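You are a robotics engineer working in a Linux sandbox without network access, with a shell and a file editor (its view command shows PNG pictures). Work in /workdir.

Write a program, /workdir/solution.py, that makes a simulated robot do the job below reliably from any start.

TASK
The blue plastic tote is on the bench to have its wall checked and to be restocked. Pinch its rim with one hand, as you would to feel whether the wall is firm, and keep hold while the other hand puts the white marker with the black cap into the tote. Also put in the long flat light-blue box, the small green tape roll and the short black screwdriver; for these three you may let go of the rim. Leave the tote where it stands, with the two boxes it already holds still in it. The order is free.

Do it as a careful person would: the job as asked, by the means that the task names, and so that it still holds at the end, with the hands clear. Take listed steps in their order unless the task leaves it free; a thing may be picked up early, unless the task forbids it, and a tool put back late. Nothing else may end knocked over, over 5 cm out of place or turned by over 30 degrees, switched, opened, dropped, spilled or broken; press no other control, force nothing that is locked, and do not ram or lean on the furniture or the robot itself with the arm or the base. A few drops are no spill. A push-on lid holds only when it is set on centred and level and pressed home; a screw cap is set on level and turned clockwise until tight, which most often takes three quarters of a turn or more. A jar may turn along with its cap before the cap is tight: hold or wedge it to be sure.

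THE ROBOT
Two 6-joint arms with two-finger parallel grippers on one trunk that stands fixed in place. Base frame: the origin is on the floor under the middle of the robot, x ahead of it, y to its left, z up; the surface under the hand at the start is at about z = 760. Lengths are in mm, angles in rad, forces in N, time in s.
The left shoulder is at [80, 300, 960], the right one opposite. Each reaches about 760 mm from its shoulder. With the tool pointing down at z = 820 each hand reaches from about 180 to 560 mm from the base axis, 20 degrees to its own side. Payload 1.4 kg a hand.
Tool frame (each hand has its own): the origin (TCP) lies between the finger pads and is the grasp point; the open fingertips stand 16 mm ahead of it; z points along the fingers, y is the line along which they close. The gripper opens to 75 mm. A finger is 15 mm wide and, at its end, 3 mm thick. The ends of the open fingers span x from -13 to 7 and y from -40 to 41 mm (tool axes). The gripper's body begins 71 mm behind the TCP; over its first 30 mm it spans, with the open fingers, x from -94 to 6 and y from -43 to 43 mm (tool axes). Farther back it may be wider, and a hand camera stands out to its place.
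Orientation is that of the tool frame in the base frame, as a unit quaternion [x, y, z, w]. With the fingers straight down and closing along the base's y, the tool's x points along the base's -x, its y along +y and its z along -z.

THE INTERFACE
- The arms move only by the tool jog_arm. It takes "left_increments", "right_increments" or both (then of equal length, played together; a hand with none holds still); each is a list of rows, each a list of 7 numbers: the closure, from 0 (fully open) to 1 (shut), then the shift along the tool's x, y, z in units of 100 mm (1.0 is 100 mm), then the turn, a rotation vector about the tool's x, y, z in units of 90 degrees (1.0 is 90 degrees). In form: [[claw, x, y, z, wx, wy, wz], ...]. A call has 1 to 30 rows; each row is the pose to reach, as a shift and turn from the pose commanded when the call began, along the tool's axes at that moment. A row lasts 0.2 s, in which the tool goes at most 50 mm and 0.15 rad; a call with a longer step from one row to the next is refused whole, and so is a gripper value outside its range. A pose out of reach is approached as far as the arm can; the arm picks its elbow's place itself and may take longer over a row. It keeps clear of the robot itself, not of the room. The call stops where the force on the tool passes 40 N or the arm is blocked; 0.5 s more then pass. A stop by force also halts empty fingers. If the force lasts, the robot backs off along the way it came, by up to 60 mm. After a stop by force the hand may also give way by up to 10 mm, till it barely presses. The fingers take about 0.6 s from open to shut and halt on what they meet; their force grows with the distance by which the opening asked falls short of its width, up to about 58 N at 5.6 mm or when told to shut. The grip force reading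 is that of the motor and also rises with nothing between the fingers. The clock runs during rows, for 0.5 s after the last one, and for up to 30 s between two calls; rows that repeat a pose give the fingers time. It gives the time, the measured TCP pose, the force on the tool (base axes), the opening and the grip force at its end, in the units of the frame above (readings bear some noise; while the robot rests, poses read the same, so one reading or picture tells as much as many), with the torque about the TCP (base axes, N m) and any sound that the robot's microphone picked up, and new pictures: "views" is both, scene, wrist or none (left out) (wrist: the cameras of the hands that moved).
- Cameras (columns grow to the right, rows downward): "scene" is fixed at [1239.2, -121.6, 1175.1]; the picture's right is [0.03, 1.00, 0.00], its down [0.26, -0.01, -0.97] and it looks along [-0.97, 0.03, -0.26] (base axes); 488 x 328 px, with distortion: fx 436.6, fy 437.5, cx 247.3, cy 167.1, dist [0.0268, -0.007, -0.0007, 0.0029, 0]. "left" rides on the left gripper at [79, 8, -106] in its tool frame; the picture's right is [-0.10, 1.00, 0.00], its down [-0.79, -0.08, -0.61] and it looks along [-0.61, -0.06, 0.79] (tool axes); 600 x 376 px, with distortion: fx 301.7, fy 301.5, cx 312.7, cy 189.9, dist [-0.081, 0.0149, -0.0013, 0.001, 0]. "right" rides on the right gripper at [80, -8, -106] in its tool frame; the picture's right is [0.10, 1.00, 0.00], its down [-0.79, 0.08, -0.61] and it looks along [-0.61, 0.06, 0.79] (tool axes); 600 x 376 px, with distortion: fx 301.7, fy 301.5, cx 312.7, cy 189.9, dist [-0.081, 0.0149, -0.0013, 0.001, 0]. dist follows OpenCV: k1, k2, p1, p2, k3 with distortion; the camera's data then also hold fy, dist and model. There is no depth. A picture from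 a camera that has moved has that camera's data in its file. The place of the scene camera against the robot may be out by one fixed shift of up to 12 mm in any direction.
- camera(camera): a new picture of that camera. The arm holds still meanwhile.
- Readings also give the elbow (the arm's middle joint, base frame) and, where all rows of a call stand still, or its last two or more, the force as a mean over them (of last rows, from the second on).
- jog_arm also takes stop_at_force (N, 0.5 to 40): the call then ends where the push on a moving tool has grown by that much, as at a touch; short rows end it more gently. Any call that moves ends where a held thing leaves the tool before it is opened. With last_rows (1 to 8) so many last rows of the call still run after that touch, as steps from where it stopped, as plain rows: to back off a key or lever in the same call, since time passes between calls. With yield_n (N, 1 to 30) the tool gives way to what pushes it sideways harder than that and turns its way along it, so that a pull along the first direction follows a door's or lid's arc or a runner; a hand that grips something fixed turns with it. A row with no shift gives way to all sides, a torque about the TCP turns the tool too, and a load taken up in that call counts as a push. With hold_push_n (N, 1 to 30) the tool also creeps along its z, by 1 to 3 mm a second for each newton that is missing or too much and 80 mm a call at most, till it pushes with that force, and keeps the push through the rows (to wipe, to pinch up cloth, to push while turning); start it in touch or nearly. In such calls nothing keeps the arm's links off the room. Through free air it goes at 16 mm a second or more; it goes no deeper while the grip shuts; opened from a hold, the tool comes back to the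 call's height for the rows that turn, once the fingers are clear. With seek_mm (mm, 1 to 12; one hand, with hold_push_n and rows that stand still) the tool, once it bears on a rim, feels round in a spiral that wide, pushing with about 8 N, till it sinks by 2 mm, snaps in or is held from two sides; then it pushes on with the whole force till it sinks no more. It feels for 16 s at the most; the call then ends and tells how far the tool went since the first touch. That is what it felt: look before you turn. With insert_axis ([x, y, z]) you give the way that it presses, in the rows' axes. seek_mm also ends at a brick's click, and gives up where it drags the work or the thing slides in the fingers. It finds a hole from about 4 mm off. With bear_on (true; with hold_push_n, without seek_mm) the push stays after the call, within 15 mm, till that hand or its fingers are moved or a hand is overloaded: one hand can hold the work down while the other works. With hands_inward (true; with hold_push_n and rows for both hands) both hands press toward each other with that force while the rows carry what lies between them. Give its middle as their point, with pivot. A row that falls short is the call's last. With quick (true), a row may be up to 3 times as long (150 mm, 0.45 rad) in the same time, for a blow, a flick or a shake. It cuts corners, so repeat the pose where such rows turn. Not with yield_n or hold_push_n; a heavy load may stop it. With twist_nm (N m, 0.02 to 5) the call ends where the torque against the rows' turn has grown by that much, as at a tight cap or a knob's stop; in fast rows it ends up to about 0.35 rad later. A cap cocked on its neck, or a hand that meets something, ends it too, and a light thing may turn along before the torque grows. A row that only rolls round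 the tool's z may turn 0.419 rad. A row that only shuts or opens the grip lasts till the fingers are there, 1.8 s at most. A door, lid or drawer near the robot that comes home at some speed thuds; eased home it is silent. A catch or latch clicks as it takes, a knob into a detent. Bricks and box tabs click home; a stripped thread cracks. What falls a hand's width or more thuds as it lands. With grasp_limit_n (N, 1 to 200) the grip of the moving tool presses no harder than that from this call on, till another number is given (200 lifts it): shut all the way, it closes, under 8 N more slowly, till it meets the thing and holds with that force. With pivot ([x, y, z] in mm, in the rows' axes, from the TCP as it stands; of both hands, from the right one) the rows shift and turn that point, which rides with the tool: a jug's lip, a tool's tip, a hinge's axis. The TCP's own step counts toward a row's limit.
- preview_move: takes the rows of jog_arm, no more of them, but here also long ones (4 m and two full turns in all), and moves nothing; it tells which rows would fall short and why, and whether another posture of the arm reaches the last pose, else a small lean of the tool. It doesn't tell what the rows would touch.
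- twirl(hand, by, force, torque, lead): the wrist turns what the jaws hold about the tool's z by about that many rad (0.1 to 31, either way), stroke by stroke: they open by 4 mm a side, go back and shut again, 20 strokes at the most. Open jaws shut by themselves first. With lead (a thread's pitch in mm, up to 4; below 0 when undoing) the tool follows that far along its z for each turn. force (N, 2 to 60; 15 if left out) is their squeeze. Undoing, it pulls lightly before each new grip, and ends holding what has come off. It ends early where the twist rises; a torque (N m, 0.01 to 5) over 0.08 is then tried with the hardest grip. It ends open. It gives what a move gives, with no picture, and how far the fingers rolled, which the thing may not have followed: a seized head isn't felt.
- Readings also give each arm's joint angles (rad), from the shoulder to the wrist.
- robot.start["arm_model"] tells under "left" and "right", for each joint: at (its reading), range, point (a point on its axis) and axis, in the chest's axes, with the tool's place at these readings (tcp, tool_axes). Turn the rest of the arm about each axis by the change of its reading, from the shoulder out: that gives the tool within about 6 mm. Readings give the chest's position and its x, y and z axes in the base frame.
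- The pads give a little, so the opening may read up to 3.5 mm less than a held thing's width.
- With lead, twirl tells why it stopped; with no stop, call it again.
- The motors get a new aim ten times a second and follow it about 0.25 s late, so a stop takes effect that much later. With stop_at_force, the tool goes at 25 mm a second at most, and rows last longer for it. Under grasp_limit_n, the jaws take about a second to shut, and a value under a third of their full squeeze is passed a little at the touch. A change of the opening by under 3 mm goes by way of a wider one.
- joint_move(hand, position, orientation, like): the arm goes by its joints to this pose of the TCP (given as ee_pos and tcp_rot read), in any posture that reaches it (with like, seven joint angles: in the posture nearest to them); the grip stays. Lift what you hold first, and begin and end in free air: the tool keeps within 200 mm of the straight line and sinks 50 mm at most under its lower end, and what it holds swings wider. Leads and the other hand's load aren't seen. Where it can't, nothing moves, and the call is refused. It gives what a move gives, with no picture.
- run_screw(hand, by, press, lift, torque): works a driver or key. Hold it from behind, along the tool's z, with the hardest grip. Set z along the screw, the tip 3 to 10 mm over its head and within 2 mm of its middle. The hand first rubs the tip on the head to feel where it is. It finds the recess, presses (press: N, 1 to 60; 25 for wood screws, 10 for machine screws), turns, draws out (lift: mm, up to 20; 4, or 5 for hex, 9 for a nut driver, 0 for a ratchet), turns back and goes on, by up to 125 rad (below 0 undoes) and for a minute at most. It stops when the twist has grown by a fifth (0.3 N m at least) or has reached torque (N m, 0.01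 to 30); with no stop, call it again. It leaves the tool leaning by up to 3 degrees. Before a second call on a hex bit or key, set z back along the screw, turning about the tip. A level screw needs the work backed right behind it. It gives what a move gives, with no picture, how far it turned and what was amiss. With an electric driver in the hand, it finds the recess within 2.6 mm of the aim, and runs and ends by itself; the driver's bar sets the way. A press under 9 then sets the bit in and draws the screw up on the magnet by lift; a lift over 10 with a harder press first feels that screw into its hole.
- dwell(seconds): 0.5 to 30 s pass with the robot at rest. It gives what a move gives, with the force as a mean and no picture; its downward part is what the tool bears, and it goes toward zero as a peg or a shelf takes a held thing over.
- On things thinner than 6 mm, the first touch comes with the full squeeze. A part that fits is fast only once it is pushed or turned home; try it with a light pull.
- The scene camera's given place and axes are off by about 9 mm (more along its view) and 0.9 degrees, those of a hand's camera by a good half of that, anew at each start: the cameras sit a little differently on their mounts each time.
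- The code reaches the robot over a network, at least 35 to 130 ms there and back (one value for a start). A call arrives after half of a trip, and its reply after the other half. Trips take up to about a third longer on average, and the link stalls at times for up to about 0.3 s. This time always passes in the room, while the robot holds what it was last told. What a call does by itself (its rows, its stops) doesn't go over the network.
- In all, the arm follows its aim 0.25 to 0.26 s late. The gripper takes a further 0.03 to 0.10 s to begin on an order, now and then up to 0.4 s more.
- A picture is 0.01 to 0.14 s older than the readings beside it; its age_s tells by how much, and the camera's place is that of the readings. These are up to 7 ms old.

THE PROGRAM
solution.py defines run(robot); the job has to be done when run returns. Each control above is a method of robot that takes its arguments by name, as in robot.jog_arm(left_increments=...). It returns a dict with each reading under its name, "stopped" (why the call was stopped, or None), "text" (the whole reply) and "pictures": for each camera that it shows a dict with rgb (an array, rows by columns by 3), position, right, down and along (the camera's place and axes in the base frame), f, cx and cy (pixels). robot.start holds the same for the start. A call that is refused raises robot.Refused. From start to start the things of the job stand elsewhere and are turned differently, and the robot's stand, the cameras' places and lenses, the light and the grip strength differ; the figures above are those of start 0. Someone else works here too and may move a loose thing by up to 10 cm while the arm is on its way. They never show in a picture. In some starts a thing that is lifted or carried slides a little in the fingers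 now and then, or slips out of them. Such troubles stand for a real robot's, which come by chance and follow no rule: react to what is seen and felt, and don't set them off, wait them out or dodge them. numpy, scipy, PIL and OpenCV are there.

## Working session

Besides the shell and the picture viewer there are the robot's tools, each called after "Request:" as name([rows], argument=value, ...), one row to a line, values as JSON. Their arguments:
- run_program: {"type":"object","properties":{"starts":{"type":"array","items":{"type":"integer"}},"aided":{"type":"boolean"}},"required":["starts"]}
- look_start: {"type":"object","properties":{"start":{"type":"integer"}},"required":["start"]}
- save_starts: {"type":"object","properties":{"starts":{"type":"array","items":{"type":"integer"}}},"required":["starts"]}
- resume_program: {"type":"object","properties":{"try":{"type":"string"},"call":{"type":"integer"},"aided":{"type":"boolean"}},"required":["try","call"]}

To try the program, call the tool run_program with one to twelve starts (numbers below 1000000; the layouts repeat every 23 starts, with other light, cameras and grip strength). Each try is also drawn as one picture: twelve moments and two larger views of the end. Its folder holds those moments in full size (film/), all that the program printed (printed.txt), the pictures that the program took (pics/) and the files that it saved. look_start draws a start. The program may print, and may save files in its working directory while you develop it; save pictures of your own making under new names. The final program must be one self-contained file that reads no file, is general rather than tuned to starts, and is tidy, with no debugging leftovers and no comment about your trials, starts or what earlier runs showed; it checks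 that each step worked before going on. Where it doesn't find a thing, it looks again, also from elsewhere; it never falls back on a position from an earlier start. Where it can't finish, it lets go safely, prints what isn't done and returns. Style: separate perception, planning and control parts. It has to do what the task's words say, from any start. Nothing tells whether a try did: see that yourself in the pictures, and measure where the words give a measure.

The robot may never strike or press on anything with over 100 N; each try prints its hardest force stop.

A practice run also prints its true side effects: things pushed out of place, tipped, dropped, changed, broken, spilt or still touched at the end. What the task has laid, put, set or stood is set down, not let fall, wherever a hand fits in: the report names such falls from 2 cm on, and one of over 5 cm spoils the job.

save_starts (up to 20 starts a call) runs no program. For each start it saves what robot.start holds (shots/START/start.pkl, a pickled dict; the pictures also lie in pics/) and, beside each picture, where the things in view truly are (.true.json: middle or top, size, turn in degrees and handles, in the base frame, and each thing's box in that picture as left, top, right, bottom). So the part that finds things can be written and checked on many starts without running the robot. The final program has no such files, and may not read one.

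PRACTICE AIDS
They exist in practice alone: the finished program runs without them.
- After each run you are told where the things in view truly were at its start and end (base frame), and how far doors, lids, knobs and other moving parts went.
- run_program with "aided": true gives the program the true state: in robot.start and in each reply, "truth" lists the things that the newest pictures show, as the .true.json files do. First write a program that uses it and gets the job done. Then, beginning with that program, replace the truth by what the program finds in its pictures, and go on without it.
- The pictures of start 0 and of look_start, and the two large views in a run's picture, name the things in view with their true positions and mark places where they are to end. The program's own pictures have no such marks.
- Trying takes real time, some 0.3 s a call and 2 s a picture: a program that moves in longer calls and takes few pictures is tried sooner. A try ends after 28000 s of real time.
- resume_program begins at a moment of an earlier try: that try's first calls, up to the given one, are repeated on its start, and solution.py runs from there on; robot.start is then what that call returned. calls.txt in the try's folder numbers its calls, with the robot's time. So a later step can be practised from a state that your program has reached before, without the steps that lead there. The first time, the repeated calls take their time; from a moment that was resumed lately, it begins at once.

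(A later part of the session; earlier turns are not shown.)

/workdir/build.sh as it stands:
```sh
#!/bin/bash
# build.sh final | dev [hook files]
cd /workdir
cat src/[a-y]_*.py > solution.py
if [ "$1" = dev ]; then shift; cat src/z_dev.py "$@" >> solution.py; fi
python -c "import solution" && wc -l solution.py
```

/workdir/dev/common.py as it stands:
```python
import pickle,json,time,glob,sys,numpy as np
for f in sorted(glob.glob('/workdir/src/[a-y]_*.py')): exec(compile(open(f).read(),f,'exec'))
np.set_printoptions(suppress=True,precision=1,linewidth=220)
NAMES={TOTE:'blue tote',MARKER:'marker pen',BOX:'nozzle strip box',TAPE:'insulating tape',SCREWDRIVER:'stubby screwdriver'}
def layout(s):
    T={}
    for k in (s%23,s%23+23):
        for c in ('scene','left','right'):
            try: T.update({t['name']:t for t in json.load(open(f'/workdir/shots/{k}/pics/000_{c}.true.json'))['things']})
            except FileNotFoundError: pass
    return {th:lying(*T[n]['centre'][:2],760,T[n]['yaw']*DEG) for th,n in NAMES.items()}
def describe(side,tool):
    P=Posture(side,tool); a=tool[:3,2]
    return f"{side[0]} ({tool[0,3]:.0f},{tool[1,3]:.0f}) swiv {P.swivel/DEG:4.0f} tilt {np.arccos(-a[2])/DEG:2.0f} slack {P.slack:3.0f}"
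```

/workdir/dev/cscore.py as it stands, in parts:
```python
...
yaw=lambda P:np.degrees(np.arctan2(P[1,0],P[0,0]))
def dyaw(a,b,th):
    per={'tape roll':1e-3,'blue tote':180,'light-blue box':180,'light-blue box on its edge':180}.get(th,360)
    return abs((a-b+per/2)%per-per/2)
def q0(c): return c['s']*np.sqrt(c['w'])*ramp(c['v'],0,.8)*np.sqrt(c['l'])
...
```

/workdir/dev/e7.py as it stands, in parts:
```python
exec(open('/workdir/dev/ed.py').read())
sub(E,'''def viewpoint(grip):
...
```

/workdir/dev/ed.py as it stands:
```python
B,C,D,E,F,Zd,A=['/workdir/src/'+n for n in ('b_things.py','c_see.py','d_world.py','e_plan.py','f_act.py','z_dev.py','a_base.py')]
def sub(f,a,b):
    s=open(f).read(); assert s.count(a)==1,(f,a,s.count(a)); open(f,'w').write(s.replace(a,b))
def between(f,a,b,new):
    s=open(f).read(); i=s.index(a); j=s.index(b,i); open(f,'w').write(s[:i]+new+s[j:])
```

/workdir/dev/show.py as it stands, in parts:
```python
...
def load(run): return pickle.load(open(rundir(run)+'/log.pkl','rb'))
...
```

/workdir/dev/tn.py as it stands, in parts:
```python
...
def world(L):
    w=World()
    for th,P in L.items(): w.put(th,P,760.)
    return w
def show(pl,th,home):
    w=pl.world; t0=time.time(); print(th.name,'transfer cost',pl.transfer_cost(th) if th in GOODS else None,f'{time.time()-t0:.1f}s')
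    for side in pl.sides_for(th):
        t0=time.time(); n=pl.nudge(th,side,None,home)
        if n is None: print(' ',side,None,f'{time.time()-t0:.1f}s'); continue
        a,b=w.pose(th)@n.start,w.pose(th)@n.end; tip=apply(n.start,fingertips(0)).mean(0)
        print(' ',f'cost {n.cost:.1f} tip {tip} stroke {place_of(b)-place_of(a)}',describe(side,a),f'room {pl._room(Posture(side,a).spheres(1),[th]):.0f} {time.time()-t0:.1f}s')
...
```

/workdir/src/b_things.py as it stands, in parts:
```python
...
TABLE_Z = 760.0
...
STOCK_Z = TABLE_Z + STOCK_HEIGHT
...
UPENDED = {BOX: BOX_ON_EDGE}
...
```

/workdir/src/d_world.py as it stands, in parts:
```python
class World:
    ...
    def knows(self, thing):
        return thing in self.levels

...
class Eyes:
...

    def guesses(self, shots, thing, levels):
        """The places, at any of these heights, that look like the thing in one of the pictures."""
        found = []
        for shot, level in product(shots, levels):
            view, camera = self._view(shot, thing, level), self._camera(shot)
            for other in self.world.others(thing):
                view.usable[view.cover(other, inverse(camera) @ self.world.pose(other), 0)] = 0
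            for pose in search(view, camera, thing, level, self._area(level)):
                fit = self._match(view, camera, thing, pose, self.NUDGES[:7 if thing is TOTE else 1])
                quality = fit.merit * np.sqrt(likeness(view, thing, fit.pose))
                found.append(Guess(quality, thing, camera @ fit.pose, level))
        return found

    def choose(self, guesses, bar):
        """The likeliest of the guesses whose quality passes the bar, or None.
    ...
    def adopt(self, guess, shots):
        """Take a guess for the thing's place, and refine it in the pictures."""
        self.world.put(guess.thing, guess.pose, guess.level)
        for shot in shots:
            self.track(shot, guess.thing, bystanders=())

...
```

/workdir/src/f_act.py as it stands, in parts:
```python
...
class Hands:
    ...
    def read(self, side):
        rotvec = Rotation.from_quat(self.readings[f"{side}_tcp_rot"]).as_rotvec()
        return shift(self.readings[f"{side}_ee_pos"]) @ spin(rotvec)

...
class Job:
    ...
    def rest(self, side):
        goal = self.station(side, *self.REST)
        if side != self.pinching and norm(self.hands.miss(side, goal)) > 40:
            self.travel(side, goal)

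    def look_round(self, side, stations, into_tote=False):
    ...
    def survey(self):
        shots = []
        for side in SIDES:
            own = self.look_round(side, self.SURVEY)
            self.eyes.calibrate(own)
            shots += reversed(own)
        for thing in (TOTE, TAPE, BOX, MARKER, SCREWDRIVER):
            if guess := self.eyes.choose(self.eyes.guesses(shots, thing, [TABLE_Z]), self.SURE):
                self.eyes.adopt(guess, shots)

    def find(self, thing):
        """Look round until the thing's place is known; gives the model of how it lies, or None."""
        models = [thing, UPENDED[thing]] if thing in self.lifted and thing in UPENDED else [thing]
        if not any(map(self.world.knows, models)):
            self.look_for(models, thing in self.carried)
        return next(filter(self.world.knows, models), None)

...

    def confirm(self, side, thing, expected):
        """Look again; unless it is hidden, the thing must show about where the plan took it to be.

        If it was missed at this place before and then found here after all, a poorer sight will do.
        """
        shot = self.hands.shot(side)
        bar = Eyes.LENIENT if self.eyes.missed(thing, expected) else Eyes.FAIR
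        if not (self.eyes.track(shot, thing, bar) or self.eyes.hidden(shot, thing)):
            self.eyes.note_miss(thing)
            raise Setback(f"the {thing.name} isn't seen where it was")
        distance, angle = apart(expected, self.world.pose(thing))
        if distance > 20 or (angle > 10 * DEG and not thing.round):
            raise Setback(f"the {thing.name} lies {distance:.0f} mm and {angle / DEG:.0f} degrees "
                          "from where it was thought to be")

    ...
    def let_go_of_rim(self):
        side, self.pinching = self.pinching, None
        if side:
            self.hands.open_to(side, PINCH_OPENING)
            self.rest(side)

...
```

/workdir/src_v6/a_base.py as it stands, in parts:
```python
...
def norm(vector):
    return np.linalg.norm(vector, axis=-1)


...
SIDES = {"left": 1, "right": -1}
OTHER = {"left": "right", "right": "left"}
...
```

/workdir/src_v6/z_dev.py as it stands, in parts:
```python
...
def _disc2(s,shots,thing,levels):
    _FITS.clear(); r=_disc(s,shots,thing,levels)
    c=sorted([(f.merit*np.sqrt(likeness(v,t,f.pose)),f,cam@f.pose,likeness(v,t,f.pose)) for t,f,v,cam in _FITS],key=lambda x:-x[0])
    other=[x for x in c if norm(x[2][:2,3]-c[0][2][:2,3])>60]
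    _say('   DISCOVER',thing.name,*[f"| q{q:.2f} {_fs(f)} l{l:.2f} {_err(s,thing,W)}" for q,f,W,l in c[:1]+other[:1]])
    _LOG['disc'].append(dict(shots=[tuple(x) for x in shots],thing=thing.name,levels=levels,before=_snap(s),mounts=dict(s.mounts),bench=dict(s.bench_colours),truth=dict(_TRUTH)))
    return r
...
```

```bash
cd /workdir && cat > dev/cs5.py <<'E'
exec(open('/workdir/dev/cscore.py').read().split("if __name__")[0])
for r in R:
    c,y=r['truth']
    if not r['C']: continue
    if not('edge' in r['thing'] or c[2]>775 or max(q0(d) for d in r['C'])<0.5): continue
    ok=[norm(d['P'][:2,3]-c[:2])<45 and dyaw(yaw(d['P']),y,r['thing'])<25 for d in r['C']]
    f=lambda L:(lambda d:f"q{q0(d):.2f} s{d['s']:.2f} w{d['w']:.2f} v{d['v']:.2f} l{d['l']:.2f} {d['P'][:3,3].round()}")(max(L,key=q0)) if L else '-'
    print(r['run'][:3],r['run'][9:],r['n'],'EDGE' if 'edge' in r['thing'] else 'flat',c,'T',f([d for d,o in zip(r['C'],ok) if o]),'| F',f([d for d,o in zip(r['C'],ok) if not o]))
E
python dev/cs5.py dev/c6.pkl
```

```text
023 222 2 flat [518. 228. 783.] T q0.32 s0.81 w0.73 v0.79 l0.22 [532. 228. 763.] | F q0.16 s0.56 w0.43 v0.77 l0.22 [508. 319. 762.]
023 222 8 flat [518. 228. 783.] T q0.29 s0.78 w0.66 v0.81 l0.21 [538. 226. 764.] | F q0.25 s0.82 w0.69 v0.96 l0.13 [417. -28. 829.]
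023 222 9 EDGE [518. 228. 783.] T q0.85 s0.98 w0.92 v0.90 l0.81 [527. 223. 760.] | F q0.39 s0.69 w0.50 v0.64 l0.97 [ 352. -145.  825.]
023 222 10 flat [487. 221. 770.] T q0.48 s0.99 w1.00 v0.97 l0.23 [501. 218. 755.] | F q0.29 s0.82 w0.57 v0.92 l0.21 [433.  -0. 832.]
023 222 11 EDGE [487. 221. 770.] T q0.23 s0.72 w0.33 v1.00 l0.30 [484. 224. 757.] | F q0.29 s0.74 w0.55 v0.74 l0.33 [291.   3. 822.]
023 222 12 flat [487. 221. 770.] T q0.37 s0.98 w0.90 v0.75 l0.18 [501. 216. 756.] | F q0.24 s0.69 w0.62 v0.79 l0.20 [517. 120. 759.]
023 222 13 EDGE [487. 221. 770.] T q0.26 s0.90 w0.78 v0.61 l0.19 [495. 233. 752.] | F q0.21 s0.87 w0.60 v0.33 l0.58 [ 344. -157.  828.]
023 222 15 EDGE [487. 221. 770.] T q0.52 s0.78 w0.50 v0.89 l0.88 [492. 220. 755.] | F q0.49 s0.82 w0.67 v0.68 l0.72 [ 348. -206.  824.]
024 300 2 flat [447. 221. 770.] T q0.41 s0.95 w0.67 v0.99 l0.29 [455. 227. 753.] | F q0.23 s0.72 w0.22 v0.79 l0.45 [397. 196. 749.]
024 300 5 flat [447. 221. 770.] T - | F q0.10 s0.53 w0.35 v0.81 l0.11 [ 636. -434.  759.]
024 300 6 flat [447. 221. 770.] T - | F q0.15 s0.75 w0.38 v0.72 l0.13 [668.  94. 750.]
024 300 7 flat [447. 221. 770.] T q0.41 s0.96 w0.67 v0.99 l0.28 [458. 223. 754.] | F q0.17 s0.70 w0.20 v0.79 l0.32 [380. 218. 774.]
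024 306 6 EDGE [517. 314. 770.] T q0.63 s0.86 w0.86 v0.78 l0.67 [514. 315. 767.] | F q0.12 s0.33 w0.16 v1.00 l0.87 [316. 454. 762.]
028 325 12 flat [428. 184. 783.] T q0.35 s0.89 w0.44 v0.86 l0.35 [407. 199. 776.] | F q0.35 s0.83 w0.60 v0.69 l0.40 [359. -39. 809.]
028 325 13 EDGE [428. 184. 783.] T q0.87 s0.96 w0.96 v0.78 l0.91 [418. 183. 762.] | F q0.37 s0.84 w0.38 v0.62 l0.83 [387. 155. 760.]
028 325 14 flat [428. 184. 783.] T q0.45 s0.99 w1.00 v0.69 l0.28 [408. 201. 779.] | F q0.27 s0.75 w0.71 v0.74 l0.22 [455. -24. 815.]
028 325 15 EDGE [428. 184. 783.] T q0.75 s0.99 w1.00 v0.62 l0.94 [414. 185. 756.] | F q0.42 s0.93 w0.93 v0.39 l0.96 [384. 153. 758.]
028 325 16 flat [428. 184. 783.] T - | F q0.36 s0.84 w0.80 v0.74 l0.26 [373. -37. 827.]
028 325 17 EDGE [428. 184. 783.] T q0.22 s0.94 w1.00 v0.19 l0.92 [431. 206. 757.] | F q0.26 s0.63 w0.57 v0.49 l0.78 [327. -42. 817.]
028 325 18 flat [428. 184. 783.] T - | F q0.32 s0.88 w0.75 v0.51 l0.44 [ 377. -147.  819.]
028 325 19 EDGE [428. 184. 783.] T q0.15 s0.93 w1.00 v0.14 l0.81 [392. 175. 756.] | F q0.37 s0.68 w0.47 v0.69 l0.84 [320.  23. 818.]
028 325 20 flat [428. 184. 783.] T - | F q0.31 s0.71 w0.44 v0.84 l0.44 [337. -57. 825.]
028 325 21 EDGE [428. 184. 783.] T q0.18 s0.94 w1.00 v0.17 l0.81 [389. 173. 756.] | F q0.32 s0.67 w0.47 v0.65 l0.77 [319.  22. 821.]
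028 325 22 flat [428. 184. 783.] T - | F q0.26 s0.82 w0.64 v0.53 l0.35 [ 376. -148.  819.]
028 325 23 EDGE [428. 184. 783.] T q0.17 s0.94 w1.00 v0.16 l0.81 [387. 172. 755.] | F q0.30 s0.63 w0.42 v0.65 l0.80 [319.  22. 820.]
028 325 24 flat [428. 184. 783.] T q0.34 s0.86 w0.40 v0.85 l0.38 [425. 198. 770.] | F q0.32 s0.81 w0.63 v0.71 l0.31 [356. -34. 816.]
028 325 25 EDGE [428. 184. 783.] T q0.89 s0.96 w0.96 v0.79 l0.92 [420. 185. 763.] | F q0.35 s0.70 w0.46 v0.68 l0.76 [326. -55. 831.]
028 325 26 flat [428. 184. 783.] T q0.40 s0.95 w0.80 v0.71 l0.28 [410. 201. 775.] | F q0.22 s0.67 w0.59 v0.74 l0.21 [448.  15. 823.]
028 325 27 EDGE [428. 184. 783.] T q0.75 s0.99 w1.00 v0.64 l0.92 [414. 187. 755.] | F q0.36 s0.67 w0.40 v0.74 l0.85 [329. -68. 828.]
028 325 28 flat [428. 184. 783.] T - | F q0.44 s0.82 w0.65 v0.89 l0.45 [342. -68. 822.]
028 325 29 EDGE [428. 184. 783.] T q0.21 s0.94 w1.00 v0.19 l0.91 [432. 205. 757.] | F q0.14 s0.37 w0.35 v0.85 l0.40 [ 699. -222.  762.]
028 325 30 flat [428. 184. 783.] T - | F q0.31 s0.82 w0.62 v0.52 l0.55 [ 375. -150.  819.]
028 325 31 EDGE [428. 184. 783.] T q0.16 s0.93 w1.00 v0.15 l0.83 [392. 174. 756.] | F q0.33 s0.66 w0.45 v0.67 l0.80 [320.  21. 819.]
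028 325 32 flat [428. 184. 783.] T q0.26 s0.87 w0.27 v0.85 l0.32 [422. 182. 765.] | F q0.37 s0.79 w0.53 v0.93 l0.40 [337.  11. 826.]
028 325 33 EDGE [428. 184. 783.] T q0.86 s0.95 w0.94 v0.78 l0.90 [421. 185. 763.] | F q0.35 s0.65 w0.56 v0.60 l0.96 [321.  -4. 825.]
028 325 40 EDGE [406. 210. 770.] T q0.81 s0.97 w0.82 v0.82 l0.86 [376. 216. 754.] | F q0.37 s0.82 w0.83 v0.49 l0.67 [294.  40. 815.]
028 325 42 EDGE [388. 237. 770.] T q0.52 s0.88 w0.36 v0.92 l0.94 [372. 252. 750.] | F q0.38 s0.69 w0.46 v0.70 l0.87 [328. -69. 828.]
028 325 44 EDGE [388. 237. 770.] T q0.61 s0.91 w0.55 v0.81 l0.82 [353. 231. 756.] | F q0.40 s0.89 w0.36 v0.67 l0.79 [337. 204. 755.]
028 325 46 EDGE [388. 237. 770.] T q0.66 s0.91 w0.60 v1.00 l0.89 [383. 234. 742.] | F q0.35 s0.74 w0.30 v0.85 l0.73 [353. 196. 749.]
```

```bash
cd /workdir && python - <<'E'
exec(open('/workdir/dev/ed.py').read())
between(F,'''        models = [thing, UPENDED[thing]] if''','''    def confirm(''','''        if not (self.world.knows(thing) or self.world.knows(UPENDED.get(thing))):
            self.look_for(thing)
        return next(filter(self.world.knows, [thing, UPENDED.get(thing)]), None)

    def look_for(self, thing):
        cases = [(thing, TABLE_Z)]
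        if thing in self.lifted and thing in UPENDED:
            cases.append((UPENDED[thing], TABLE_Z))
        if thing in self.carried:
            cases.append((thing, STOCK_Z))
        sides = sorted(SIDES, key=lambda side: (side == self.pinching, side != self.last_side))
        guesses, shots = [], []
        for side, stations in product(sides, (self.SURVEY, self.SWEEP)):
            if side == self.pinching:
                self.let_go_of_rim()
            self.rest(OTHER[side])
            new = self.look_round(side, stations, into_tote=thing in self.carried)
            shots += new
            for model, level in cases:
                guesses += self.eyes.guesses(new, model, level)
            if self.eyes.choose(guesses, self.SURE):
                break
        if guess := self.eyes.choose(guesses, self.PLAUSIBLE):
            self.eyes.adopt(guess, shots)

''')
sub(F,"self.eyes.guesses(shots, thing, [TABLE_Z])","self.eyes.guesses(shots, thing, TABLE_Z)")
sub(D,'''    def guesses(self, shots, thing, levels):
        """The places, at any of these heights, that look like the thing in one of the pictures."""
        found = []
        for shot, level in product(shots, levels):''','''    def guesses(self, shots, thing, level):
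        """The places at this height that look like the thing in one of the pictures."""
        found = []
        for shot in shots:''')
sub(Zd,"levels=levels,before","levels=[levels],before")
E
./build.sh dev dev/h_shove.py
```

```text
1885 solution.py
```

Request:
run_program(starts=[325,330,331,332,333,334,335,336], aided=true)

```text
start 325: the program ran to its end; ended at 496 s after 307 calls; force stops 0; side effects: none; picture: runs/029_start325/film.png
truly, at the start (base frame, mm): marker pen middle [352.0, -207.0, 769.0], turned -172.0 degrees; blue tote middle [419.0, -19.0, 804.0], turned -173.0 degrees; nozzle strip box middle [357.0, 250.0, 770.0], turned 47.0 degrees; insulating tape middle [462.0, 501.0, 769.0], turned -44.0 degrees; stubby screwdriver middle [456.0, -444.0, 776.0], turned 65.0 degrees; lint-free foam pad middle [585.0, -325.0, 776.0]; blue print button middle [635.0, -212.0, 788.0], slid to -0.0 (shut 0.0, open 4.0); ink cartridge middle [677.0, 260.0, 835.0], turned -90.0 degrees; swab box middle [376.0, -24.0, 795.0], turned -83.0 degrees; filter box middle [463.0, -24.0, 795.0], turned -83.0 degrees; bench scale tare button middle [584.0, -525.0, 779.0], slid to -0.0 (shut 0.0, open 2.0); proof printer power switch middle [700.0, -212.0, 790.0], turned to 90.0 degrees (shut 0.0, open 90.0); lab beaker middle [720.0, -330.0, 807.0], turned -90.0 degrees; bench scale middle [670.0, -470.0, 769.0], turned -90.0 degrees; proof head middle [742.0, 260.0, 865.0], slid to 0.0 (shut 0.0, open 350.0); rubber stamp middle [580.0, -615.0, 799.0], turned -90.0 degrees
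truly, at the end (base frame, mm): marker pen middle [420.0, -42.0, 834.0], turned -83.0 degrees; blue tote middle [420.0, -20.0, 804.0], turned -173.0 degrees; nozzle strip box middle [370.0, -22.0, 836.0], turned -83.0 degrees; insulating tape middle [460.0, 49.0, 835.0], turned -118.0 degrees; stubby screwdriver middle [475.0, -56.0, 842.0], turned -83.0 degrees; lint-free foam pad middle [585.0, -325.0, 776.0]; swab box middle [377.0, -24.0, 795.0], turned -84.0 degrees; tool drawer middle [430.0, 360.0, 609.0], slid to 0.0 (shut 0.0, open 340.0); bench scale tare button middle [584.0, -525.0, 779.0], slid to -0.0 (shut 0.0, open 2.0); filter box middle [461.0, -26.0, 795.0], turned -84.0 degrees; blue print button middle [635.0, -212.0, 788.0], slid to -0.0 (shut 0.0, open 4.0); ink cartridge middle [677.0, 260.0, 835.0], turned -90.0 degrees; rubber stamp middle [580.0, -615.0, 799.0], turned -90.0 degrees
truly, parts that move: blue print button slides from 0 (shut) to 4 (open) mm: -0 at the start, -0 to -0 on the way, -0 at the end; bench scale tare button slides from 0 (shut) to 2 (open) mm: -0 at the start, -0 to -0 on the way, -0 at the end; proof printer power switch turns from 0 (shut) to 90 (open) degrees: 90 at the start, 90 to 90 on the way, 90 at the end; proof head slides from 0 (shut) to 350 (open) mm: 0 at the start, 0 to 0 on the way, 0 at the end; tool drawer slides from 0 (shut) to 340 (open) mm: 0 at the start, 0 to 0 on the way, 0 at the end; cartridge drawer slides from 0 (shut) to 340 (open) mm: 0 at the start, 0 to 0 on the way, 0 at the end; tape drawer slides from 0 (shut) to 340 (open) mm: 0 at the start, 0 to 0 on the way, 0 at the end
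marker: the marker isn't seen where it was
light-blue box: the light-blue box isn't seen where it was
light-blue box: it has slipped out of the fingers
screwdriver: the screwdriver isn't seen where it was
screwdriver: the screwdriver lies 8 mm and 11 degrees from where it was thought to be
screwdriver: the screwdriver isn't seen where it was
The marker is in the tote.
The light-blue box is in the tote.
The tape roll is in the tote.
The screwdriver is in the tote.

start 330: the program ran to its end; ended at 403 s after 235 calls; force stops 0; side effects: none; picture: runs/029_start330/film.png
truly, at the start (base frame, mm): marker pen middle [513.0, -277.0, 769.0], turned -76.0 degrees; blue tote middle [422.0, -40.0, 804.0], turned -5.0 degrees; nozzle strip box middle [480.0, 257.0, 770.0], turned -136.0 degrees; insulating tape middle [374.0, 399.0, 769.0], turned 79.0 degrees; stubby screwdriver middle [453.0, -423.0, 776.0], turned 160.0 degrees; lint-free foam pad middle [635.0, -325.0, 776.0]; swab box middle [465.0, -44.0, 795.0], turned 85.0 degrees; filter box middle [380.0, -26.0, 795.0], turned 85.0 degrees; blue print button middle [685.0, -212.0, 788.0], slid to -0.0 (shut 0.0, open 4.0); ink cartridge middle [727.0, 260.0, 835.0], turned -90.0 degrees; cartridge drawer middle [480.0, -90.0, 609.0], slid to 0.0 (shut 0.0, open 340.0); proof printer power switch middle [750.0, -212.0, 790.0], turned to 90.0 degrees (shut 0.0, open 90.0); bench scale middle [720.0, -470.0, 769.0], turned -90.0 degrees; lab beaker middle [770.0, -330.0, 807.0], turned -90.0 degrees; proof head middle [792.0, 260.0, 865.0], slid to 0.0 (shut 0.0, open 350.0); rubber stamp middle [630.0, -615.0, 799.0], turned -90.0 degrees
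truly, at the end (base frame, mm): marker pen middle [417.0, -21.0, 834.0], turned -84.0 degrees; blue tote middle [416.0, 0.0, 804.0], turned 6.0 degrees; nozzle strip box middle [462.0, 12.0, 836.0], turned 95.0 degrees; insulating tape middle [360.0, 60.0, 835.0], turned -36.0 degrees; stubby screwdriver middle [369.0, -43.0, 842.0], turned -87.0 degrees; filter box middle [372.0, 5.0, 795.0], turned 96.0 degrees; lint-free foam pad middle [635.0, -325.0, 776.0]; swab box middle [459.0, 2.0, 795.0], turned 96.0 degrees; tool drawer middle [480.0, 360.0, 609.0], slid to 0.0 (shut 0.0, open 340.0)
truly, parts that move: blue print button slides from 0 (shut) to 4 (open) mm: -0 at the start, -0 to -0 on the way, -0 at the end; cartridge drawer slides from 0 (shut) to 340 (open) mm: 0 at the start, 0 to 0 on the way, 0 at the end; proof printer power switch turns from 0 (shut) to 90 (open) degrees: 90 at the start, 90 to 90 on the way, 90 at the end; proof head slides from 0 (shut) to 350 (open) mm: 0 at the start, 0 to 0 on the way, 0 at the end; tape drawer slides from 0 (shut) to 340 (open) mm: 0 at the start, 0 to 0 on the way, 0 at the end; tool drawer slides from 0 (shut) to 340 (open) mm: 0 at the start, 0 to 0 on the way, 0 at the end; bench scale tare button slides from 0 (shut) to 2 (open) mm: -0 at the start, -0 to -0 on the way, -0 at the end
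marker: the blue tote lies 43 mm and 12 degrees from where it was thought to be
marker: the marker isn't seen where it was
light-blue box: the light-blue box isn't seen where it was
screwdriver: the screwdriver isn't seen where it was
screwdriver: it has slipped out of the fingers
The marker is in the tote.
The light-blue box is in the tote.
The tape roll is in the tote.
The screwdriver is in the tote.

start 331: the program ran to its end; ended at 544 s after 332 calls; force stops 1, the hardest at 47 N; side effects: none; picture: runs/029_start331/film.png
truly, at the start (base frame, mm): marker pen middle [434.0, -227.0, 769.0], turned 88.0 degrees; blue tote middle [455.0, 5.0, 804.0], turned 96.0 degrees; nozzle strip box middle [402.0, 181.0, 770.0], turned -9.0 degrees; insulating tape middle [393.0, 321.0, 769.0], turned 67.0 degrees; stubby screwdriver middle [385.0, -433.0, 776.0], turned 40.0 degrees; lint-free foam pad middle [635.0, -325.0, 776.0]; swab box middle [450.0, 48.0, 795.0], turned -174.0 degrees; filter box middle [450.0, -39.0, 795.0], turned -174.0 degrees; blue print button middle [685.0, -212.0, 788.0], slid to -0.0 (shut 0.0, open 4.0); ink cartridge middle [727.0, 260.0, 835.0], turned -90.0 degrees; bench scale tare button middle [634.0, -525.0, 779.0], slid to -0.0 (shut 0.0, open 2.0); cartridge drawer middle [480.0, -90.0, 609.0], slid to 0.0 (shut 0.0, open 340.0); proof printer power switch middle [750.0, -212.0, 790.0], turned to 90.0 degrees (shut 0.0, open 90.0); bench scale middle [720.0, -470.0, 769.0], turned -90.0 degrees; lab beaker middle [770.0, -330.0, 807.0], turned -90.0 degrees; proof head middle [792.0, 260.0, 865.0], slid to 0.0 (shut 0.0, open 350.0)
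truly, at the end (base frame, mm): marker pen middle [465.0, -5.0, 833.0], turned 4.0 degrees; blue tote middle [488.0, -3.0, 804.0], turned 93.0 degrees; nozzle strip box middle [490.0, 45.0, 836.0], turned 3.0 degrees; insulating tape middle [426.0, -57.0, 835.0], turned -18.0 degrees; stubby screwdriver middle [536.0, -47.0, 842.0], turned 2.0 degrees; swab box middle [483.0, 41.0, 795.0], turned -176.0 degrees; filter box middle [480.0, -47.0, 795.0], turned -176.0 degrees; lint-free foam pad middle [635.0, -325.0, 776.0]; tool drawer middle [480.0, 360.0, 609.0], slid to 0.0 (shut 0.0, open 340.0)
truly, parts that move: blue print button slides from 0 (shut) to 4 (open) mm: -0 at the start, -0 to -0 on the way, -0 at the end; bench scale tare button slides from 0 (shut) to 2 (open) mm: -0 at the start, -0 to -0 on the way, -0 at the end; cartridge drawer slides from 0 (shut) to 340 (open) mm: 0 at the start, 0 to 0 on the way, 0 at the end; proof printer power switch turns from 0 (shut) to 90 (open) degrees: 90 at the start, 90 to 90 on the way, 90 at the end; proof head slides from 0 (shut) to 350 (open) mm: 0 at the start, 0 to 0 on the way, 0 at the end; tape drawer slides from 0 (shut) to 340 (open) mm: 0 at the start, 0 to 0 on the way, 0 at the end; tool drawer slides from 0 (shut) to 340 (open) mm: 0 at the start, 0 to 0 on the way, 0 at the end
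marker: the marker isn't seen where it was
light-blue box: the light-blue box isn't seen where it was
light-blue box: it had to be pushed clear
light-blue box: it had to be pushed clear
light-blue box: it had to be pushed clear
light-blue box: the fingers didn't get down round the light-blue box
light-blue box: it has slipped out of the fingers
tape roll: the tape roll isn't seen where it was
The marker is in the tote.
The light-blue box is in the tote.
The tape roll is in the tote.
The screwdriver is in the tote.

start 332: the program ran to its end; ended at 314 s after 197 calls; force stops 0; side effects: none; picture: runs/029_start332/film.png
truly, at the start (base frame, mm): marker pen middle [554.0, -239.0, 769.0], turned 81.0 degrees; blue tote middle [527.0, -10.0, 804.0], turned -92.0 degrees; nozzle strip box middle [443.0, 269.0, 770.0], turned 4.0 degrees; insulating tape middle [629.0, 320.0, 769.0], turned 76.0 degrees; stubby screwdriver middle [559.0, -362.0, 776.0], turned -179.0 degrees; swab box middle [526.0, -53.0, 795.0], turned -2.0 degrees; lint-free foam pad middle [685.0, -325.0, 776.0]; tool drawer middle [530.0, 360.0, 609.0], slid to 0.0 (shut 0.0, open 340.0); filter box middle [538.0, 33.0, 795.0], turned -2.0 degrees; blue print button middle [735.0, -212.0, 788.0], slid to -0.0 (shut 0.0, open 4.0); cartridge drawer middle [530.0, -90.0, 609.0], slid to 0.0 (shut 0.0, open 340.0); bench scale tare button middle [684.0, -525.0, 779.0], slid to -0.0 (shut 0.0, open 2.0); ink cartridge middle [777.0, 260.0, 835.0], turned -90.0 degrees; tape drawer middle [530.0, -540.0, 609.0], slid to 0.0 (shut 0.0, open 340.0); proof printer power switch middle [800.0, -212.0, 790.0], turned to 90.0 degrees (shut 0.0, open 90.0); bench scale middle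 [770.0, -470.0, 769.0], turned -90.0 degrees
truly, at the end (base frame, mm): marker pen middle [506.0, -14.0, 831.0], turned -2.0 degrees; blue tote middle [527.0, -11.0, 804.0], turned -92.0 degrees; nozzle strip box middle [520.0, 36.0, 836.0], turned -3.0 degrees; insulating tape middle [461.0, -60.0, 835.0], turned -18.0 degrees; stubby screwdriver middle [569.0, -36.0, 842.0], turned 179.0 degrees; swab box middle [528.0, -60.0, 795.0], turned -2.0 degrees
truly, parts that move: tool drawer slides from 0 (shut) to 340 (open) mm: 0 at the start, 0 to 0 on the way, 0 at the end; blue print button slides from 0 (shut) to 4 (open) mm: -0 at the start, -0 to -0 on the way, -0 at the end; cartridge drawer slides from 0 (shut) to 340 (open) mm: 0 at the start, 0 to 0 on the way, 0 at the end; bench scale tare button slides from 0 (shut) to 2 (open) mm: -0 at the start, -0 to -0 on the way, -0 at the end; tape drawer slides from 0 (shut) to 340 (open) mm: 0 at the start, 0 to 0 on the way, 0 at the end; proof printer power switch turns from 0 (shut) to 90 (open) degrees: 90 at the start, 90 to 90 on the way, 90 at the end; proof head slides from 0 (shut) to 350 (open) mm: 0 at the start, 0 to 0 on the way, 0 at the end; cleaner spray bottle trigger turns from 0 (shut) to 20 (open) degrees: -0 at the start, -0 to -0 on the way, -0 at the end
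marker: the marker isn't seen where it was
light-blue box: the light-blue box isn't seen where it was
screwdriver: the screwdriver lies 6 mm and 16 degrees from where it was thought to be
screwdriver: the screwdriver lies 7 mm and 12 degrees from where it was thought to be
The marker is in the tote.
The light-blue box is in the tote.
The tape roll is in the tote.
The screwdriver is in the tote.

start 333: the program ran to its end; ended at 383 s after 251 calls; force stops 0; side effects: none; picture: runs/029_start333/film.png
truly, at the start (base frame, mm): marker pen middle [519.0, -236.0, 769.0], turned 116.0 degrees; blue tote middle [550.0, 33.0, 804.0], turned -171.0 degrees; nozzle strip box middle [532.0, 298.0, 770.0], turned -25.0 degrees; insulating tape middle [516.0, 414.0, 769.0], turned 175.0 degrees; stubby screwdriver middle [507.0, -456.0, 776.0], turned -43.0 degrees; swab box middle [508.0, 26.0, 795.0], turned -81.0 degrees; lint-free foam pad middle [685.0, -325.0, 776.0]; tool drawer middle [530.0, 360.0, 609.0], slid to 0.0 (shut 0.0, open 340.0); filter box middle [594.0, 30.0, 795.0], turned -81.0 degrees; blue print button middle [735.0, -212.0, 788.0], slid to -0.0 (shut 0.0, open 4.0); cartridge drawer middle [530.0, -90.0, 609.0], slid to 0.0 (shut 0.0, open 340.0); bench scale tare button middle [684.0, -525.0, 779.0], slid to -0.0 (shut 0.0, open 2.0); ink cartridge middle [777.0, 260.0, 835.0], turned -90.0 degrees; tape drawer middle [530.0, -540.0, 609.0], slid to 0.0 (shut 0.0, open 340.0); proof printer power switch middle [800.0, -212.0, 790.0], turned to 90.0 degrees (shut 0.0, open 90.0); bench scale middle [770.0, -470.0, 769.0], turned -90.0 degrees
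truly, at the end (base frame, mm): marker pen middle [553.0, 11.0, 834.0], turned 99.0 degrees; blue tote middle [550.0, 32.0, 804.0], turned -171.0 degrees; nozzle strip box middle [600.0, 42.0, 836.0], turned -83.0 degrees; insulating tape middle [493.0, 89.0, 835.0], turned 176.0 degrees; stubby screwdriver middle [511.0, -17.0, 842.0], turned 101.0 degrees; swab box middle [504.0, 26.0, 795.0], turned -81.0 degrees; lint-free foam pad middle [685.0, -325.0, 776.0]
truly, parts that move: tool drawer slides from 0 (shut) to 340 (open) mm: 0 at the start, 0 to 0 on the way, 0 at the end; blue print button slides from 0 (shut) to 4 (open) mm: -0 at the start, -0 to -0 on the way, -0 at the end; cartridge drawer slides from 0 (shut) to 340 (open) mm: 0 at the start, 0 to 0 on the way, 0 at the end; bench scale tare button slides from 0 (shut) to 2 (open) mm: -0 at the start, -0 to -0 on the way, -0 at the end; tape drawer slides from 0 (shut) to 340 (open) mm: 0 at the start, 0 to 0 on the way, 0 at the end; proof printer power switch turns from 0 (shut) to 90 (open) degrees: 90 at the start, 90 to 90 on the way, 90 at the end; proof head slides from 0 (shut) to 350 (open) mm: 0 at the start, 0 to 0 on the way, 0 at the end
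marker: the marker isn't seen where it was
light-blue box: the light-blue box isn't seen where it was
light-blue box: the light-blue box isn't seen where it was
light-blue box: the fingers didn't get down round the light-blue box
screwdriver: the screwdriver isn't seen where it was
The marker is in the tote.
The light-blue box is in the tote.
The tape roll is in the tote.
The screwdriver is in the tote.

start 334: the program ran to its end; ended at 613 s after 385 calls; force stops 0; side effects: none; picture: runs/029_start334/film.png
truly, at the start (base frame, mm): marker pen middle [505.0, -289.0, 769.0], turned 11.0 degrees; blue tote middle [540.0, -50.0, 804.0], turned 0.0 degrees; nozzle strip box middle [572.0, 171.0, 770.0], turned 162.0 degrees; insulating tape middle [623.0, 471.0, 769.0], turned -37.0 degrees; stubby screwdriver middle [548.0, -370.0, 776.0], turned -159.0 degrees; filter box middle [497.0, -40.0, 795.0], turned 90.0 degrees; tool drawer middle [530.0, 310.0, 609.0], slid to 0.0 (shut 0.0, open 340.0); lint-free foam pad middle [685.0, -375.0, 776.0]; swab box middle [583.0, -50.0, 795.0], turned 90.0 degrees; cartridge drawer middle [530.0, -140.0, 609.0], slid to 0.0 (shut 0.0, open 340.0); blue print button middle [735.0, -262.0, 788.0], slid to -0.0 (shut 0.0, open 4.0); ink cartridge middle [777.0, 210.0, 835.0], turned -90.0 degrees; proof printer power switch middle [800.0, -262.0, 790.0], turned to 90.0 degrees (shut 0.0, open 90.0); tape drawer middle [530.0, -590.0, 609.0], slid to 0.0 (shut 0.0, open 340.0); lab beaker middle [820.0, -380.0, 807.0], turned -90.0 degrees; bench scale middle [770.0, -520.0, 769.0], turned -90.0 degrees
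truly, at the end (base frame, mm): marker pen middle [607.0, -73.0, 835.0], turned 90.0 degrees; blue tote middle [539.0, -62.0, 804.0], turned 0.0 degrees; nozzle strip box middle [576.0, 93.0, 770.0], turned 180.0 degrees; insulating tape middle [566.0, 5.0, 835.0], turned -96.0 degrees; stubby screwdriver middle [557.0, -99.0, 842.0], turned -90.0 degrees; filter box middle [492.0, -51.0, 795.0], turned 89.0 degrees
truly, parts that move: tool drawer slides from 0 (shut) to 340 (open) mm: 0 at the start, 0 to 0 on the way, 0 at the end; cartridge drawer slides from 0 (shut) to 340 (open) mm: 0 at the start, 0 to 0 on the way, 0 at the end; blue print button slides from 0 (shut) to 4 (open) mm: -0 at the start, -0 to -0 on the way, -0 at the end; proof printer power switch turns from 0 (shut) to 90 (open) degrees: 90 at the start, 90 to 90 on the way, 90 at the end; tape drawer slides from 0 (shut) to 340 (open) mm: 0 at the start, 0 to 0 on the way, 0 at the end; bench scale tare button slides from 0 (shut) to 2 (open) mm: -0 at the start, -0 to -0 on the way, -0 at the end; proof head slides from 0 (shut) to 350 (open) mm: 0 at the start, 0 to 0 on the way, 0 at the end; cleaner spray bottle trigger turns from 0 (shut) to 20 (open) degrees: -0 at the start, -0 to -0 on the way, -0 at the end
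marker: the marker isn't seen where it was
marker: it has slipped out of the fingers
light-blue box: the light-blue box isn't seen where it was
light-blue box: there is no way to take it up and bring it into the tote
light-blue box: there is no way to take it up and bring it into the tote
light-blue box: there is no way to take it up and bring it into the tote
light-blue box: there is no way to take it up and bring it into the tote
light-blue box: there is no way to take it up and bring it into the tote
light-blue box: there is no way to take it up and bring it into the tote
The marker is in the tote.
Not done: the light-blue box wasn't put into the tote.
The tape roll is in the tote.
The screwdriver is in the tote.

start 335: the program ran to its end; ended at 335 s after 201 calls; force stops 0; side effects: none; picture: runs/029_start335/film.png
truly, at the start (base frame, mm): marker pen middle [508.0, -377.0, 769.0], turned -67.0 degrees; blue tote middle [451.0, -82.0, 804.0], turned -174.0 degrees; nozzle strip box middle [553.0, 299.0, 770.0], turned -89.0 degrees; insulating tape middle [475.0, 359.0, 769.0], turned -99.0 degrees; stubby screwdriver middle [378.0, -385.0, 776.0], turned -36.0 degrees; tape drawer middle [480.0, -590.0, 609.0], slid to 0.0 (shut 0.0, open 340.0); ink cartridge middle [727.0, 210.0, 835.0], turned -90.0 degrees; rubber stamp middle [630.0, -665.0, 799.0], turned -90.0 degrees; lint-free foam pad middle [635.0, -375.0, 776.0]; swab box middle [408.0, -87.0, 795.0], turned -84.0 degrees; proof head middle [792.0, 210.0, 865.0], slid to 0.0 (shut 0.0, open 350.0); filter box middle [495.0, -87.0, 795.0], turned -84.0 degrees; bench scale middle [720.0, -520.0, 769.0], turned -90.0 degrees; proof sheet middle [740.0, 30.0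, 782.0], its own corners [[686.0, 103.0, 782.0], [689.0, -45.0, 782.0], [794.0, -43.0, 782.0], [791.0, 105.0, 782.0]], 100% lying open; proof sheet middle [805.0, 440.0, 760.0], its own corners [[758.0, 517.0, 760.0], [747.0, 370.0, 760.0], [852.0, 363.0, 760.0], [863.0, 510.0, 760.0]], 100% lying open
truly, at the end (base frame, mm): marker pen middle [455.0, -103.0, 833.0], turned -84.0 degrees; blue tote middle [452.0, -83.0, 804.0], turned -174.0 degrees; nozzle strip box middle [401.0, -83.0, 836.0], turned -85.0 degrees; insulating tape middle [492.0, -16.0, 835.0], turned -97.0 degrees; stubby screwdriver middle [507.0, -123.0, 842.0], turned 96.0 degrees; swab box middle [409.0, -87.0, 795.0], turned -84.0 degrees; filter box middle [495.0, -89.0, 795.0], turned -84.0 degrees; lint-free foam pad middle [635.0, -375.0, 776.0]; tool drawer middle [480.0, 310.0, 609.0], slid to 0.0 (shut 0.0, open 340.0)
truly, parts that move: tape drawer slides from 0 (shut) to 340 (open) mm: 0 at the start, 0 to 0 on the way, 0 at the end; proof head slides from 0 (shut) to 350 (open) mm: 0 at the start, 0 to 0 on the way, 0 at the end; tool drawer slides from 0 (shut) to 340 (open) mm: 0 at the start, 0 to 0 on the way, 0 at the end; blue print button slides from 0 (shut) to 4 (open) mm: -0 at the start, -0 to -0 on the way, -0 at the end; bench scale tare button slides from 0 (shut) to 2 (open) mm: -0 at the start, -0 to -0 on the way, -0 at the end; proof printer power switch turns from 0 (shut) to 90 (open) degrees: 90 at the start, 90 to 90 on the way, 90 at the end; cartridge drawer slides from 0 (shut) to 340 (open) mm: 0 at the start, 0 to 0 on the way, 0 at the end
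marker: the marker isn't seen where it was
screwdriver: the screwdriver isn't seen where it was
The marker is in the tote.
The light-blue box is in the tote.
The tape roll is in the tote.
The screwdriver is in the tote.

start 336: the program ran to its end; ended at 396 s after 249 calls; force stops 0; side effects: none; picture: runs/029_start336/film.png
truly, at the start (base frame, mm): marker pen middle [478.0, -241.0, 769.0], turned 151.0 degrees; blue tote middle [451.0, -11.0, 804.0], turned 57.0 degrees; nozzle strip box middle [422.0, 289.0, 770.0], turned 40.0 degrees; insulating tape middle [473.0, 497.0, 769.0], turned -67.0 degrees; stubby screwdriver middle [530.0, -379.0, 776.0], turned -111.0 degrees; lint-free foam pad middle [635.0, -275.0, 776.0]; filter box middle [419.0, -42.0, 795.0], turned 147.0 degrees; swab box middle [475.0, 25.0, 795.0], turned 147.0 degrees; blue print button middle [685.0, -162.0, 788.0], slid to -0.0 (shut 0.0, open 4.0); ink cartridge middle [727.0, 310.0, 835.0], turned -90.0 degrees; bench scale middle [720.0, -420.0, 769.0], turned -90.0 degrees; rubber stamp middle [630.0, -565.0, 799.0], turned -90.0 degrees; lab beaker middle [770.0, -280.0, 807.0], turned -90.0 degrees; cartridge drawer middle [480.0, -40.0, 609.0], slid to 0.0 (shut 0.0, open 340.0); proof printer power switch middle [750.0, -162.0, 790.0], turned to 90.0 degrees (shut 0.0, open 90.0); proof head middle [792.0, 310.0, 865.0], slid to 0.0 (shut 0.0, open 350.0)
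truly, at the end (base frame, mm): marker pen middle [472.0, -23.0, 833.0], turned 147.0 degrees; blue tote middle [452.0, -10.0, 804.0], turned 58.0 degrees; nozzle strip box middle [472.0, 31.0, 836.0], turned -33.0 degrees; insulating tape middle [370.0, -14.0, 835.0], turned -180.0 degrees; stubby screwdriver middle [461.0, -75.0, 842.0], turned -35.0 degrees; filter box middle [419.0, -42.0, 795.0], turned 148.0 degrees; lint-free foam pad middle [635.0, -275.0, 776.0]; swab box middle [475.0, 26.0, 795.0], turned 148.0 degrees; tool drawer middle [480.0, 410.0, 609.0], slid to 0.0 (shut 0.0, open 340.0)
truly, parts that move: blue print button slides from 0 (shut) to 4 (open) mm: -0 at the start, -0 to -0 on the way, -0 at the end; cartridge drawer slides from 0 (shut) to 340 (open) mm: 0 at the start, 0 to 0 on the way, 0 at the end; proof printer power switch turns from 0 (shut) to 90 (open) degrees: 90 at the start, 90 to 90 on the way, 90 at the end; proof head slides from 0 (shut) to 350 (open) mm: 0 at the start, 0 to 0 on the way, 0 at the end; tape drawer slides from 0 (shut) to 340 (open) mm: 0 at the start, 0 to 0 on the way, 0 at the end; tool drawer slides from 0 (shut) to 340 (open) mm: 0 at the start, 0 to 0 on the way, 0 at the end; bench scale tare button slides from 0 (shut) to 2 (open) mm: -0 at the start, -0 to -0 on the way, -0 at the end
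marker: the marker lies 41 mm and 10 degrees from where it was thought to be
light-blue box: the light-blue box isn't seen where it was
tape roll: the tape roll isn't seen where it was
tape roll: it has slipped out of the fingers
screwdriver: it has slipped out of the fingers
The marker is in the tote.
The light-blue box is in the tote.
The tape roll is in the tote.
The screwdriver is in the tote.
```

```bash
cd /workdir && python - <<'E'
exec(open('/workdir/dev/show.py').read())
for s in (330,331,334):
    log=load(f'29.{s}'); last=None
    for n,(k,r) in enumerate(log['calls'],1):
        for t in r.get('truth') or []:
            if t['name']=='blue tote':
                c=np.r_[t['centre'][:2],t['yaw']]
                if last is not None and norm(c-last)>3: print(s,n,last,'->',c)
                last=c
E
grep -n 'SABOT\|== push' runs/029_start33[014]/trace.txt | cut -c1-200; grep -B14 -A3 'passed its' runs/029_start331/trace.txt | cut -c1-190; grep -B22 -A3 'left the tool' runs/029_start334/trace.txt | cut -c1-190
```

```text
330 29 [422. -40.  -5.] -> [416.   1.   6.]
331 31 [455.   5.  96.] -> [455.  20.  94.]
331 44 [455.  20.  94.] -> [459.   8.  96.]
331 194 [459.   6.  96.] -> [474.   0.  94.]
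331 198 [478.   1.  93.] -> [488.  -3.  93.]
334 45 [540. -50.   0.] -> [539. -60.   0.]
runs/029_start330/trace.txt:46:== push marker right cost -25.4 tip [86. -0.  9.] stroke [-27.  113.1   0. ] tilt 18 slack 34 goal [ 541.5 -360.6  784.6]
runs/029_start330/trace.txt:61:SABOTAGE marker [ 523.5 -273.6  760. ] [505.0, -188.0, 769.0] -99.0
runs/029_start330/trace.txt:62:== push light-blue box left cost -19.4 tip [25.1 32.8 10. ] stroke [-26.   92.7   0. ] tilt 0 slack 44 goal [486.9 224.7 786. ]
runs/029_start330/trace.txt:79:SABOTAGE light-blue box [479.6 265.2 760. ] [449.0, 328.0, 770.0] -147.0
runs/029_start330/trace.txt:80:== push screwdriver right cost -18.4 tip [ 6.  31.2 16. ] stroke [77.4 62.7  0. ] tilt 10 slack 72 goal [ 440.7 -454.6  791.8]
runs/029_start330/trace.txt:96:SABOTAGE screwdriver [ 458.7 -424.7  760. ] [518.0, -376.0, 776.0] 129.0
runs/029_start331/trace.txt:48:== push marker right cost -21.7 tip [-80.  -0.   9.] stroke [  2.7 101.5   0. ] tilt 0 slack 68 goal [ 440.4 -307.6  785. ]
runs/029_start331/trace.txt:65:SABOTAGE marker [ 441.1 -227.6  760. ] [436.0, -143.0, 769.0] 90.0
runs/029_start331/trace.txt:66:== push light-blue box left cost -17.7 tip [-28.1  38.   10. ] stroke [ 37.3 -87.3   0. ] tilt 20 slack 92 goal [375.5 234.4 785. ]
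runs/029_start331/trace.txt:82:SABOTAGE light-blue box [399.7 187.7 760. ] [418.0, 120.0, 770.0] 6.0
runs/029_start331/trace.txt:83:== push tape roll left cost -23.7 tip [ 6.5 48.5 10. ] stroke [   1.  -116.9    0. ] tilt 0 slack 80 goal [393.2 371.2 786. ]
runs/029_start331/trace.txt:100:SABOTAGE tape roll [385.7 322.7 760. ] [390.0, 223.0, 769.0] 68.0
runs/029_start331/trace.txt:215:== push light-blue box left cost 0.4 tip [112.8   0.   10. ] stroke [-66.7  27.2   0. ] tilt 18 slack 44 goal [530.8 149.3 784.8]
runs/029_start331/trace.txt:242:== push light-blue box left cost -4.1 tip [-107.  -38.   10.] stroke [16.4 76.3  0. ] tilt 18 slack 23 goal [262.6  59.  785.6]
runs/029_start331/trace.txt:269:== push light-blue box left cost -3.3 tip [-92. -42.  10.] stroke [-9.5 77.4  0. ] tilt 30 slack 22 goal [290.7  86.7 783.9]
runs/029_start334/trace.txt:48:== push marker right cost -14.5 tip [-10.5  18.2   9. ] stroke [ 54.4 -62.7   0. ] tilt 18 slack 111 goal [ 501.4 -263.7  784.6]
runs/029_start334/trace.txt:64:SABOTAGE marker [ 519.  -279.8  760. ] [537.0, -343.0, 768.0] 15.0
runs/029_start334/trace.txt:65:== push light-blue box left cost -21.9 tip [ 28.1 -38.   10. ] stroke [  27.1 -105.2    0. ] tilt 33 slack 82 goal [547.4 245.3 783.7]
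runs/029_start334/trace.txt:84:SABOTAGE light-blue box [568.9 194.2 760. ] [576.0, 93.0, 770.0] 180.0
runs/029_start334/trace.txt:85:== push screwdriver right cost -17.5 tip [15. 22. 11.] stroke [-29.6  83.7   0. ] tilt 10 slack 28 goal [ 552.5 -388.9  786.8]
runs/029_start334/trace.txt:98:SABOTAGE failed the screwdriver isn't seen where it was
   DISCOVER light-blue box | q0.68 s0.99 w1.00 v0.67 l0.68 at [384. 137. 757.] 7 err [-0.  2.] 2 | q0.11 s0.56 w0.20 v0.67 l0.28 at [327. 224. 760.] -88 err [-57.  89.] 87
   ADOPT light-blue box q0.68 level 760 at [384. 137. 757.] 7 err [-0.  2.] 2
      n/a light-bl at [384. 137. 760.] 7 err [-0.  2.] 2 s0.92 w0.92 v0.24 l0.30 obs89
      SEE light-bl at [377. 146. 760.] 7 err [-7. 11.] 2 s0.93 w0.93 v0.46 l0.64 obs90
      SEE light-bl at [384. 139. 760.] 6 err [-0.  4.] 1 s0.98 w0.99 v0.65 l0.75 obs91
      SEE light-bl at [385. 142. 760.] 7 err [1. 7.] 2 s0.99 w1.00 v0.72 l0.72 obs92
== push light-blue box left cost -3.3 tip [-92. -42.  10.] stroke [-9.5 77.4  0. ] tilt 30 slack 22 goal [290.7  86.7 783.9]
  #192 t343.2 l n18 d[  91.8 -253.3   46.9]  -> [199.8, 87.5, 928.0] gap 74.3 ff 0.0 F [0.3, 5.3, -1.8] 
      SEE light-bl at [382. 144. 760.] 7 err [-2.  9.] 2 s0.98 w0.97 v0.65 l0.64 obs93
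    obs93 left hand err [10.  6. -2.] [-0.7  2.8  0.1] change [ 4. -1.  1.] [-0.4  1.   0.4] blue
  #194 t346.0 l n5 d[-15.8  23.5 131.5]  -> [297.5, 70.5, 846.6] gap 52.3 ff 0.9 F [-3.4, -2.1, 8.6] 
      SEE light-bl at [374. 143. 760.] 8 err [-10.   8.] 3 s0.97 w0.96 v0.47 l0.52 obs94
    obs94 left hand err [12. -1. -9.] [0.2 3.7 0.1] change [ 3. -6. -9.] [ 0.3  1.2 -0. ] blue
  #196 t348.2 l n2 d[  7.9 -35.4  25.6]  -> [308.6, 70.6, 847.1] gap 25.9 ff 5.6 F [-5.8, 4.1, 25.0] 
  #197 t349.5 l n3 d[  9.4 -47.5  23.4]  -> [314.6, 80.2, 856.5] gap 17.7 ff 0.1 F [-0.8, 0.8, 2.6] stopped in row 3 (left hand): the force on the tool passed its limit at 47 N (the readings
  #198 t351.3 l n3 d[ -1.4 -62.7  22.6]  -> [277.2, 65.4, 789.7] gap 0.1 ff 0.0 F [-0.4, -0.7, 0.7]  stops so far: 1, the hardest at 47 N
  #199 t352.2 l n1 d[11.4  6.3  2.2]  -> [281.1, 74.8, 788.3] gap 0.1 ff 0.1 F [0.7, -1.3, 0.8]  stops so far: 1, the hardest at 47 N
  #200 t353.1 l n1 d[ 2.9 -0.7  4.6] F -> [282.7, 79.0, 783.6] gap 0.1 ff 0.0 F [-1.2, 2.7, 3.3]  stops so far: 1, the hardest at 47 N
```

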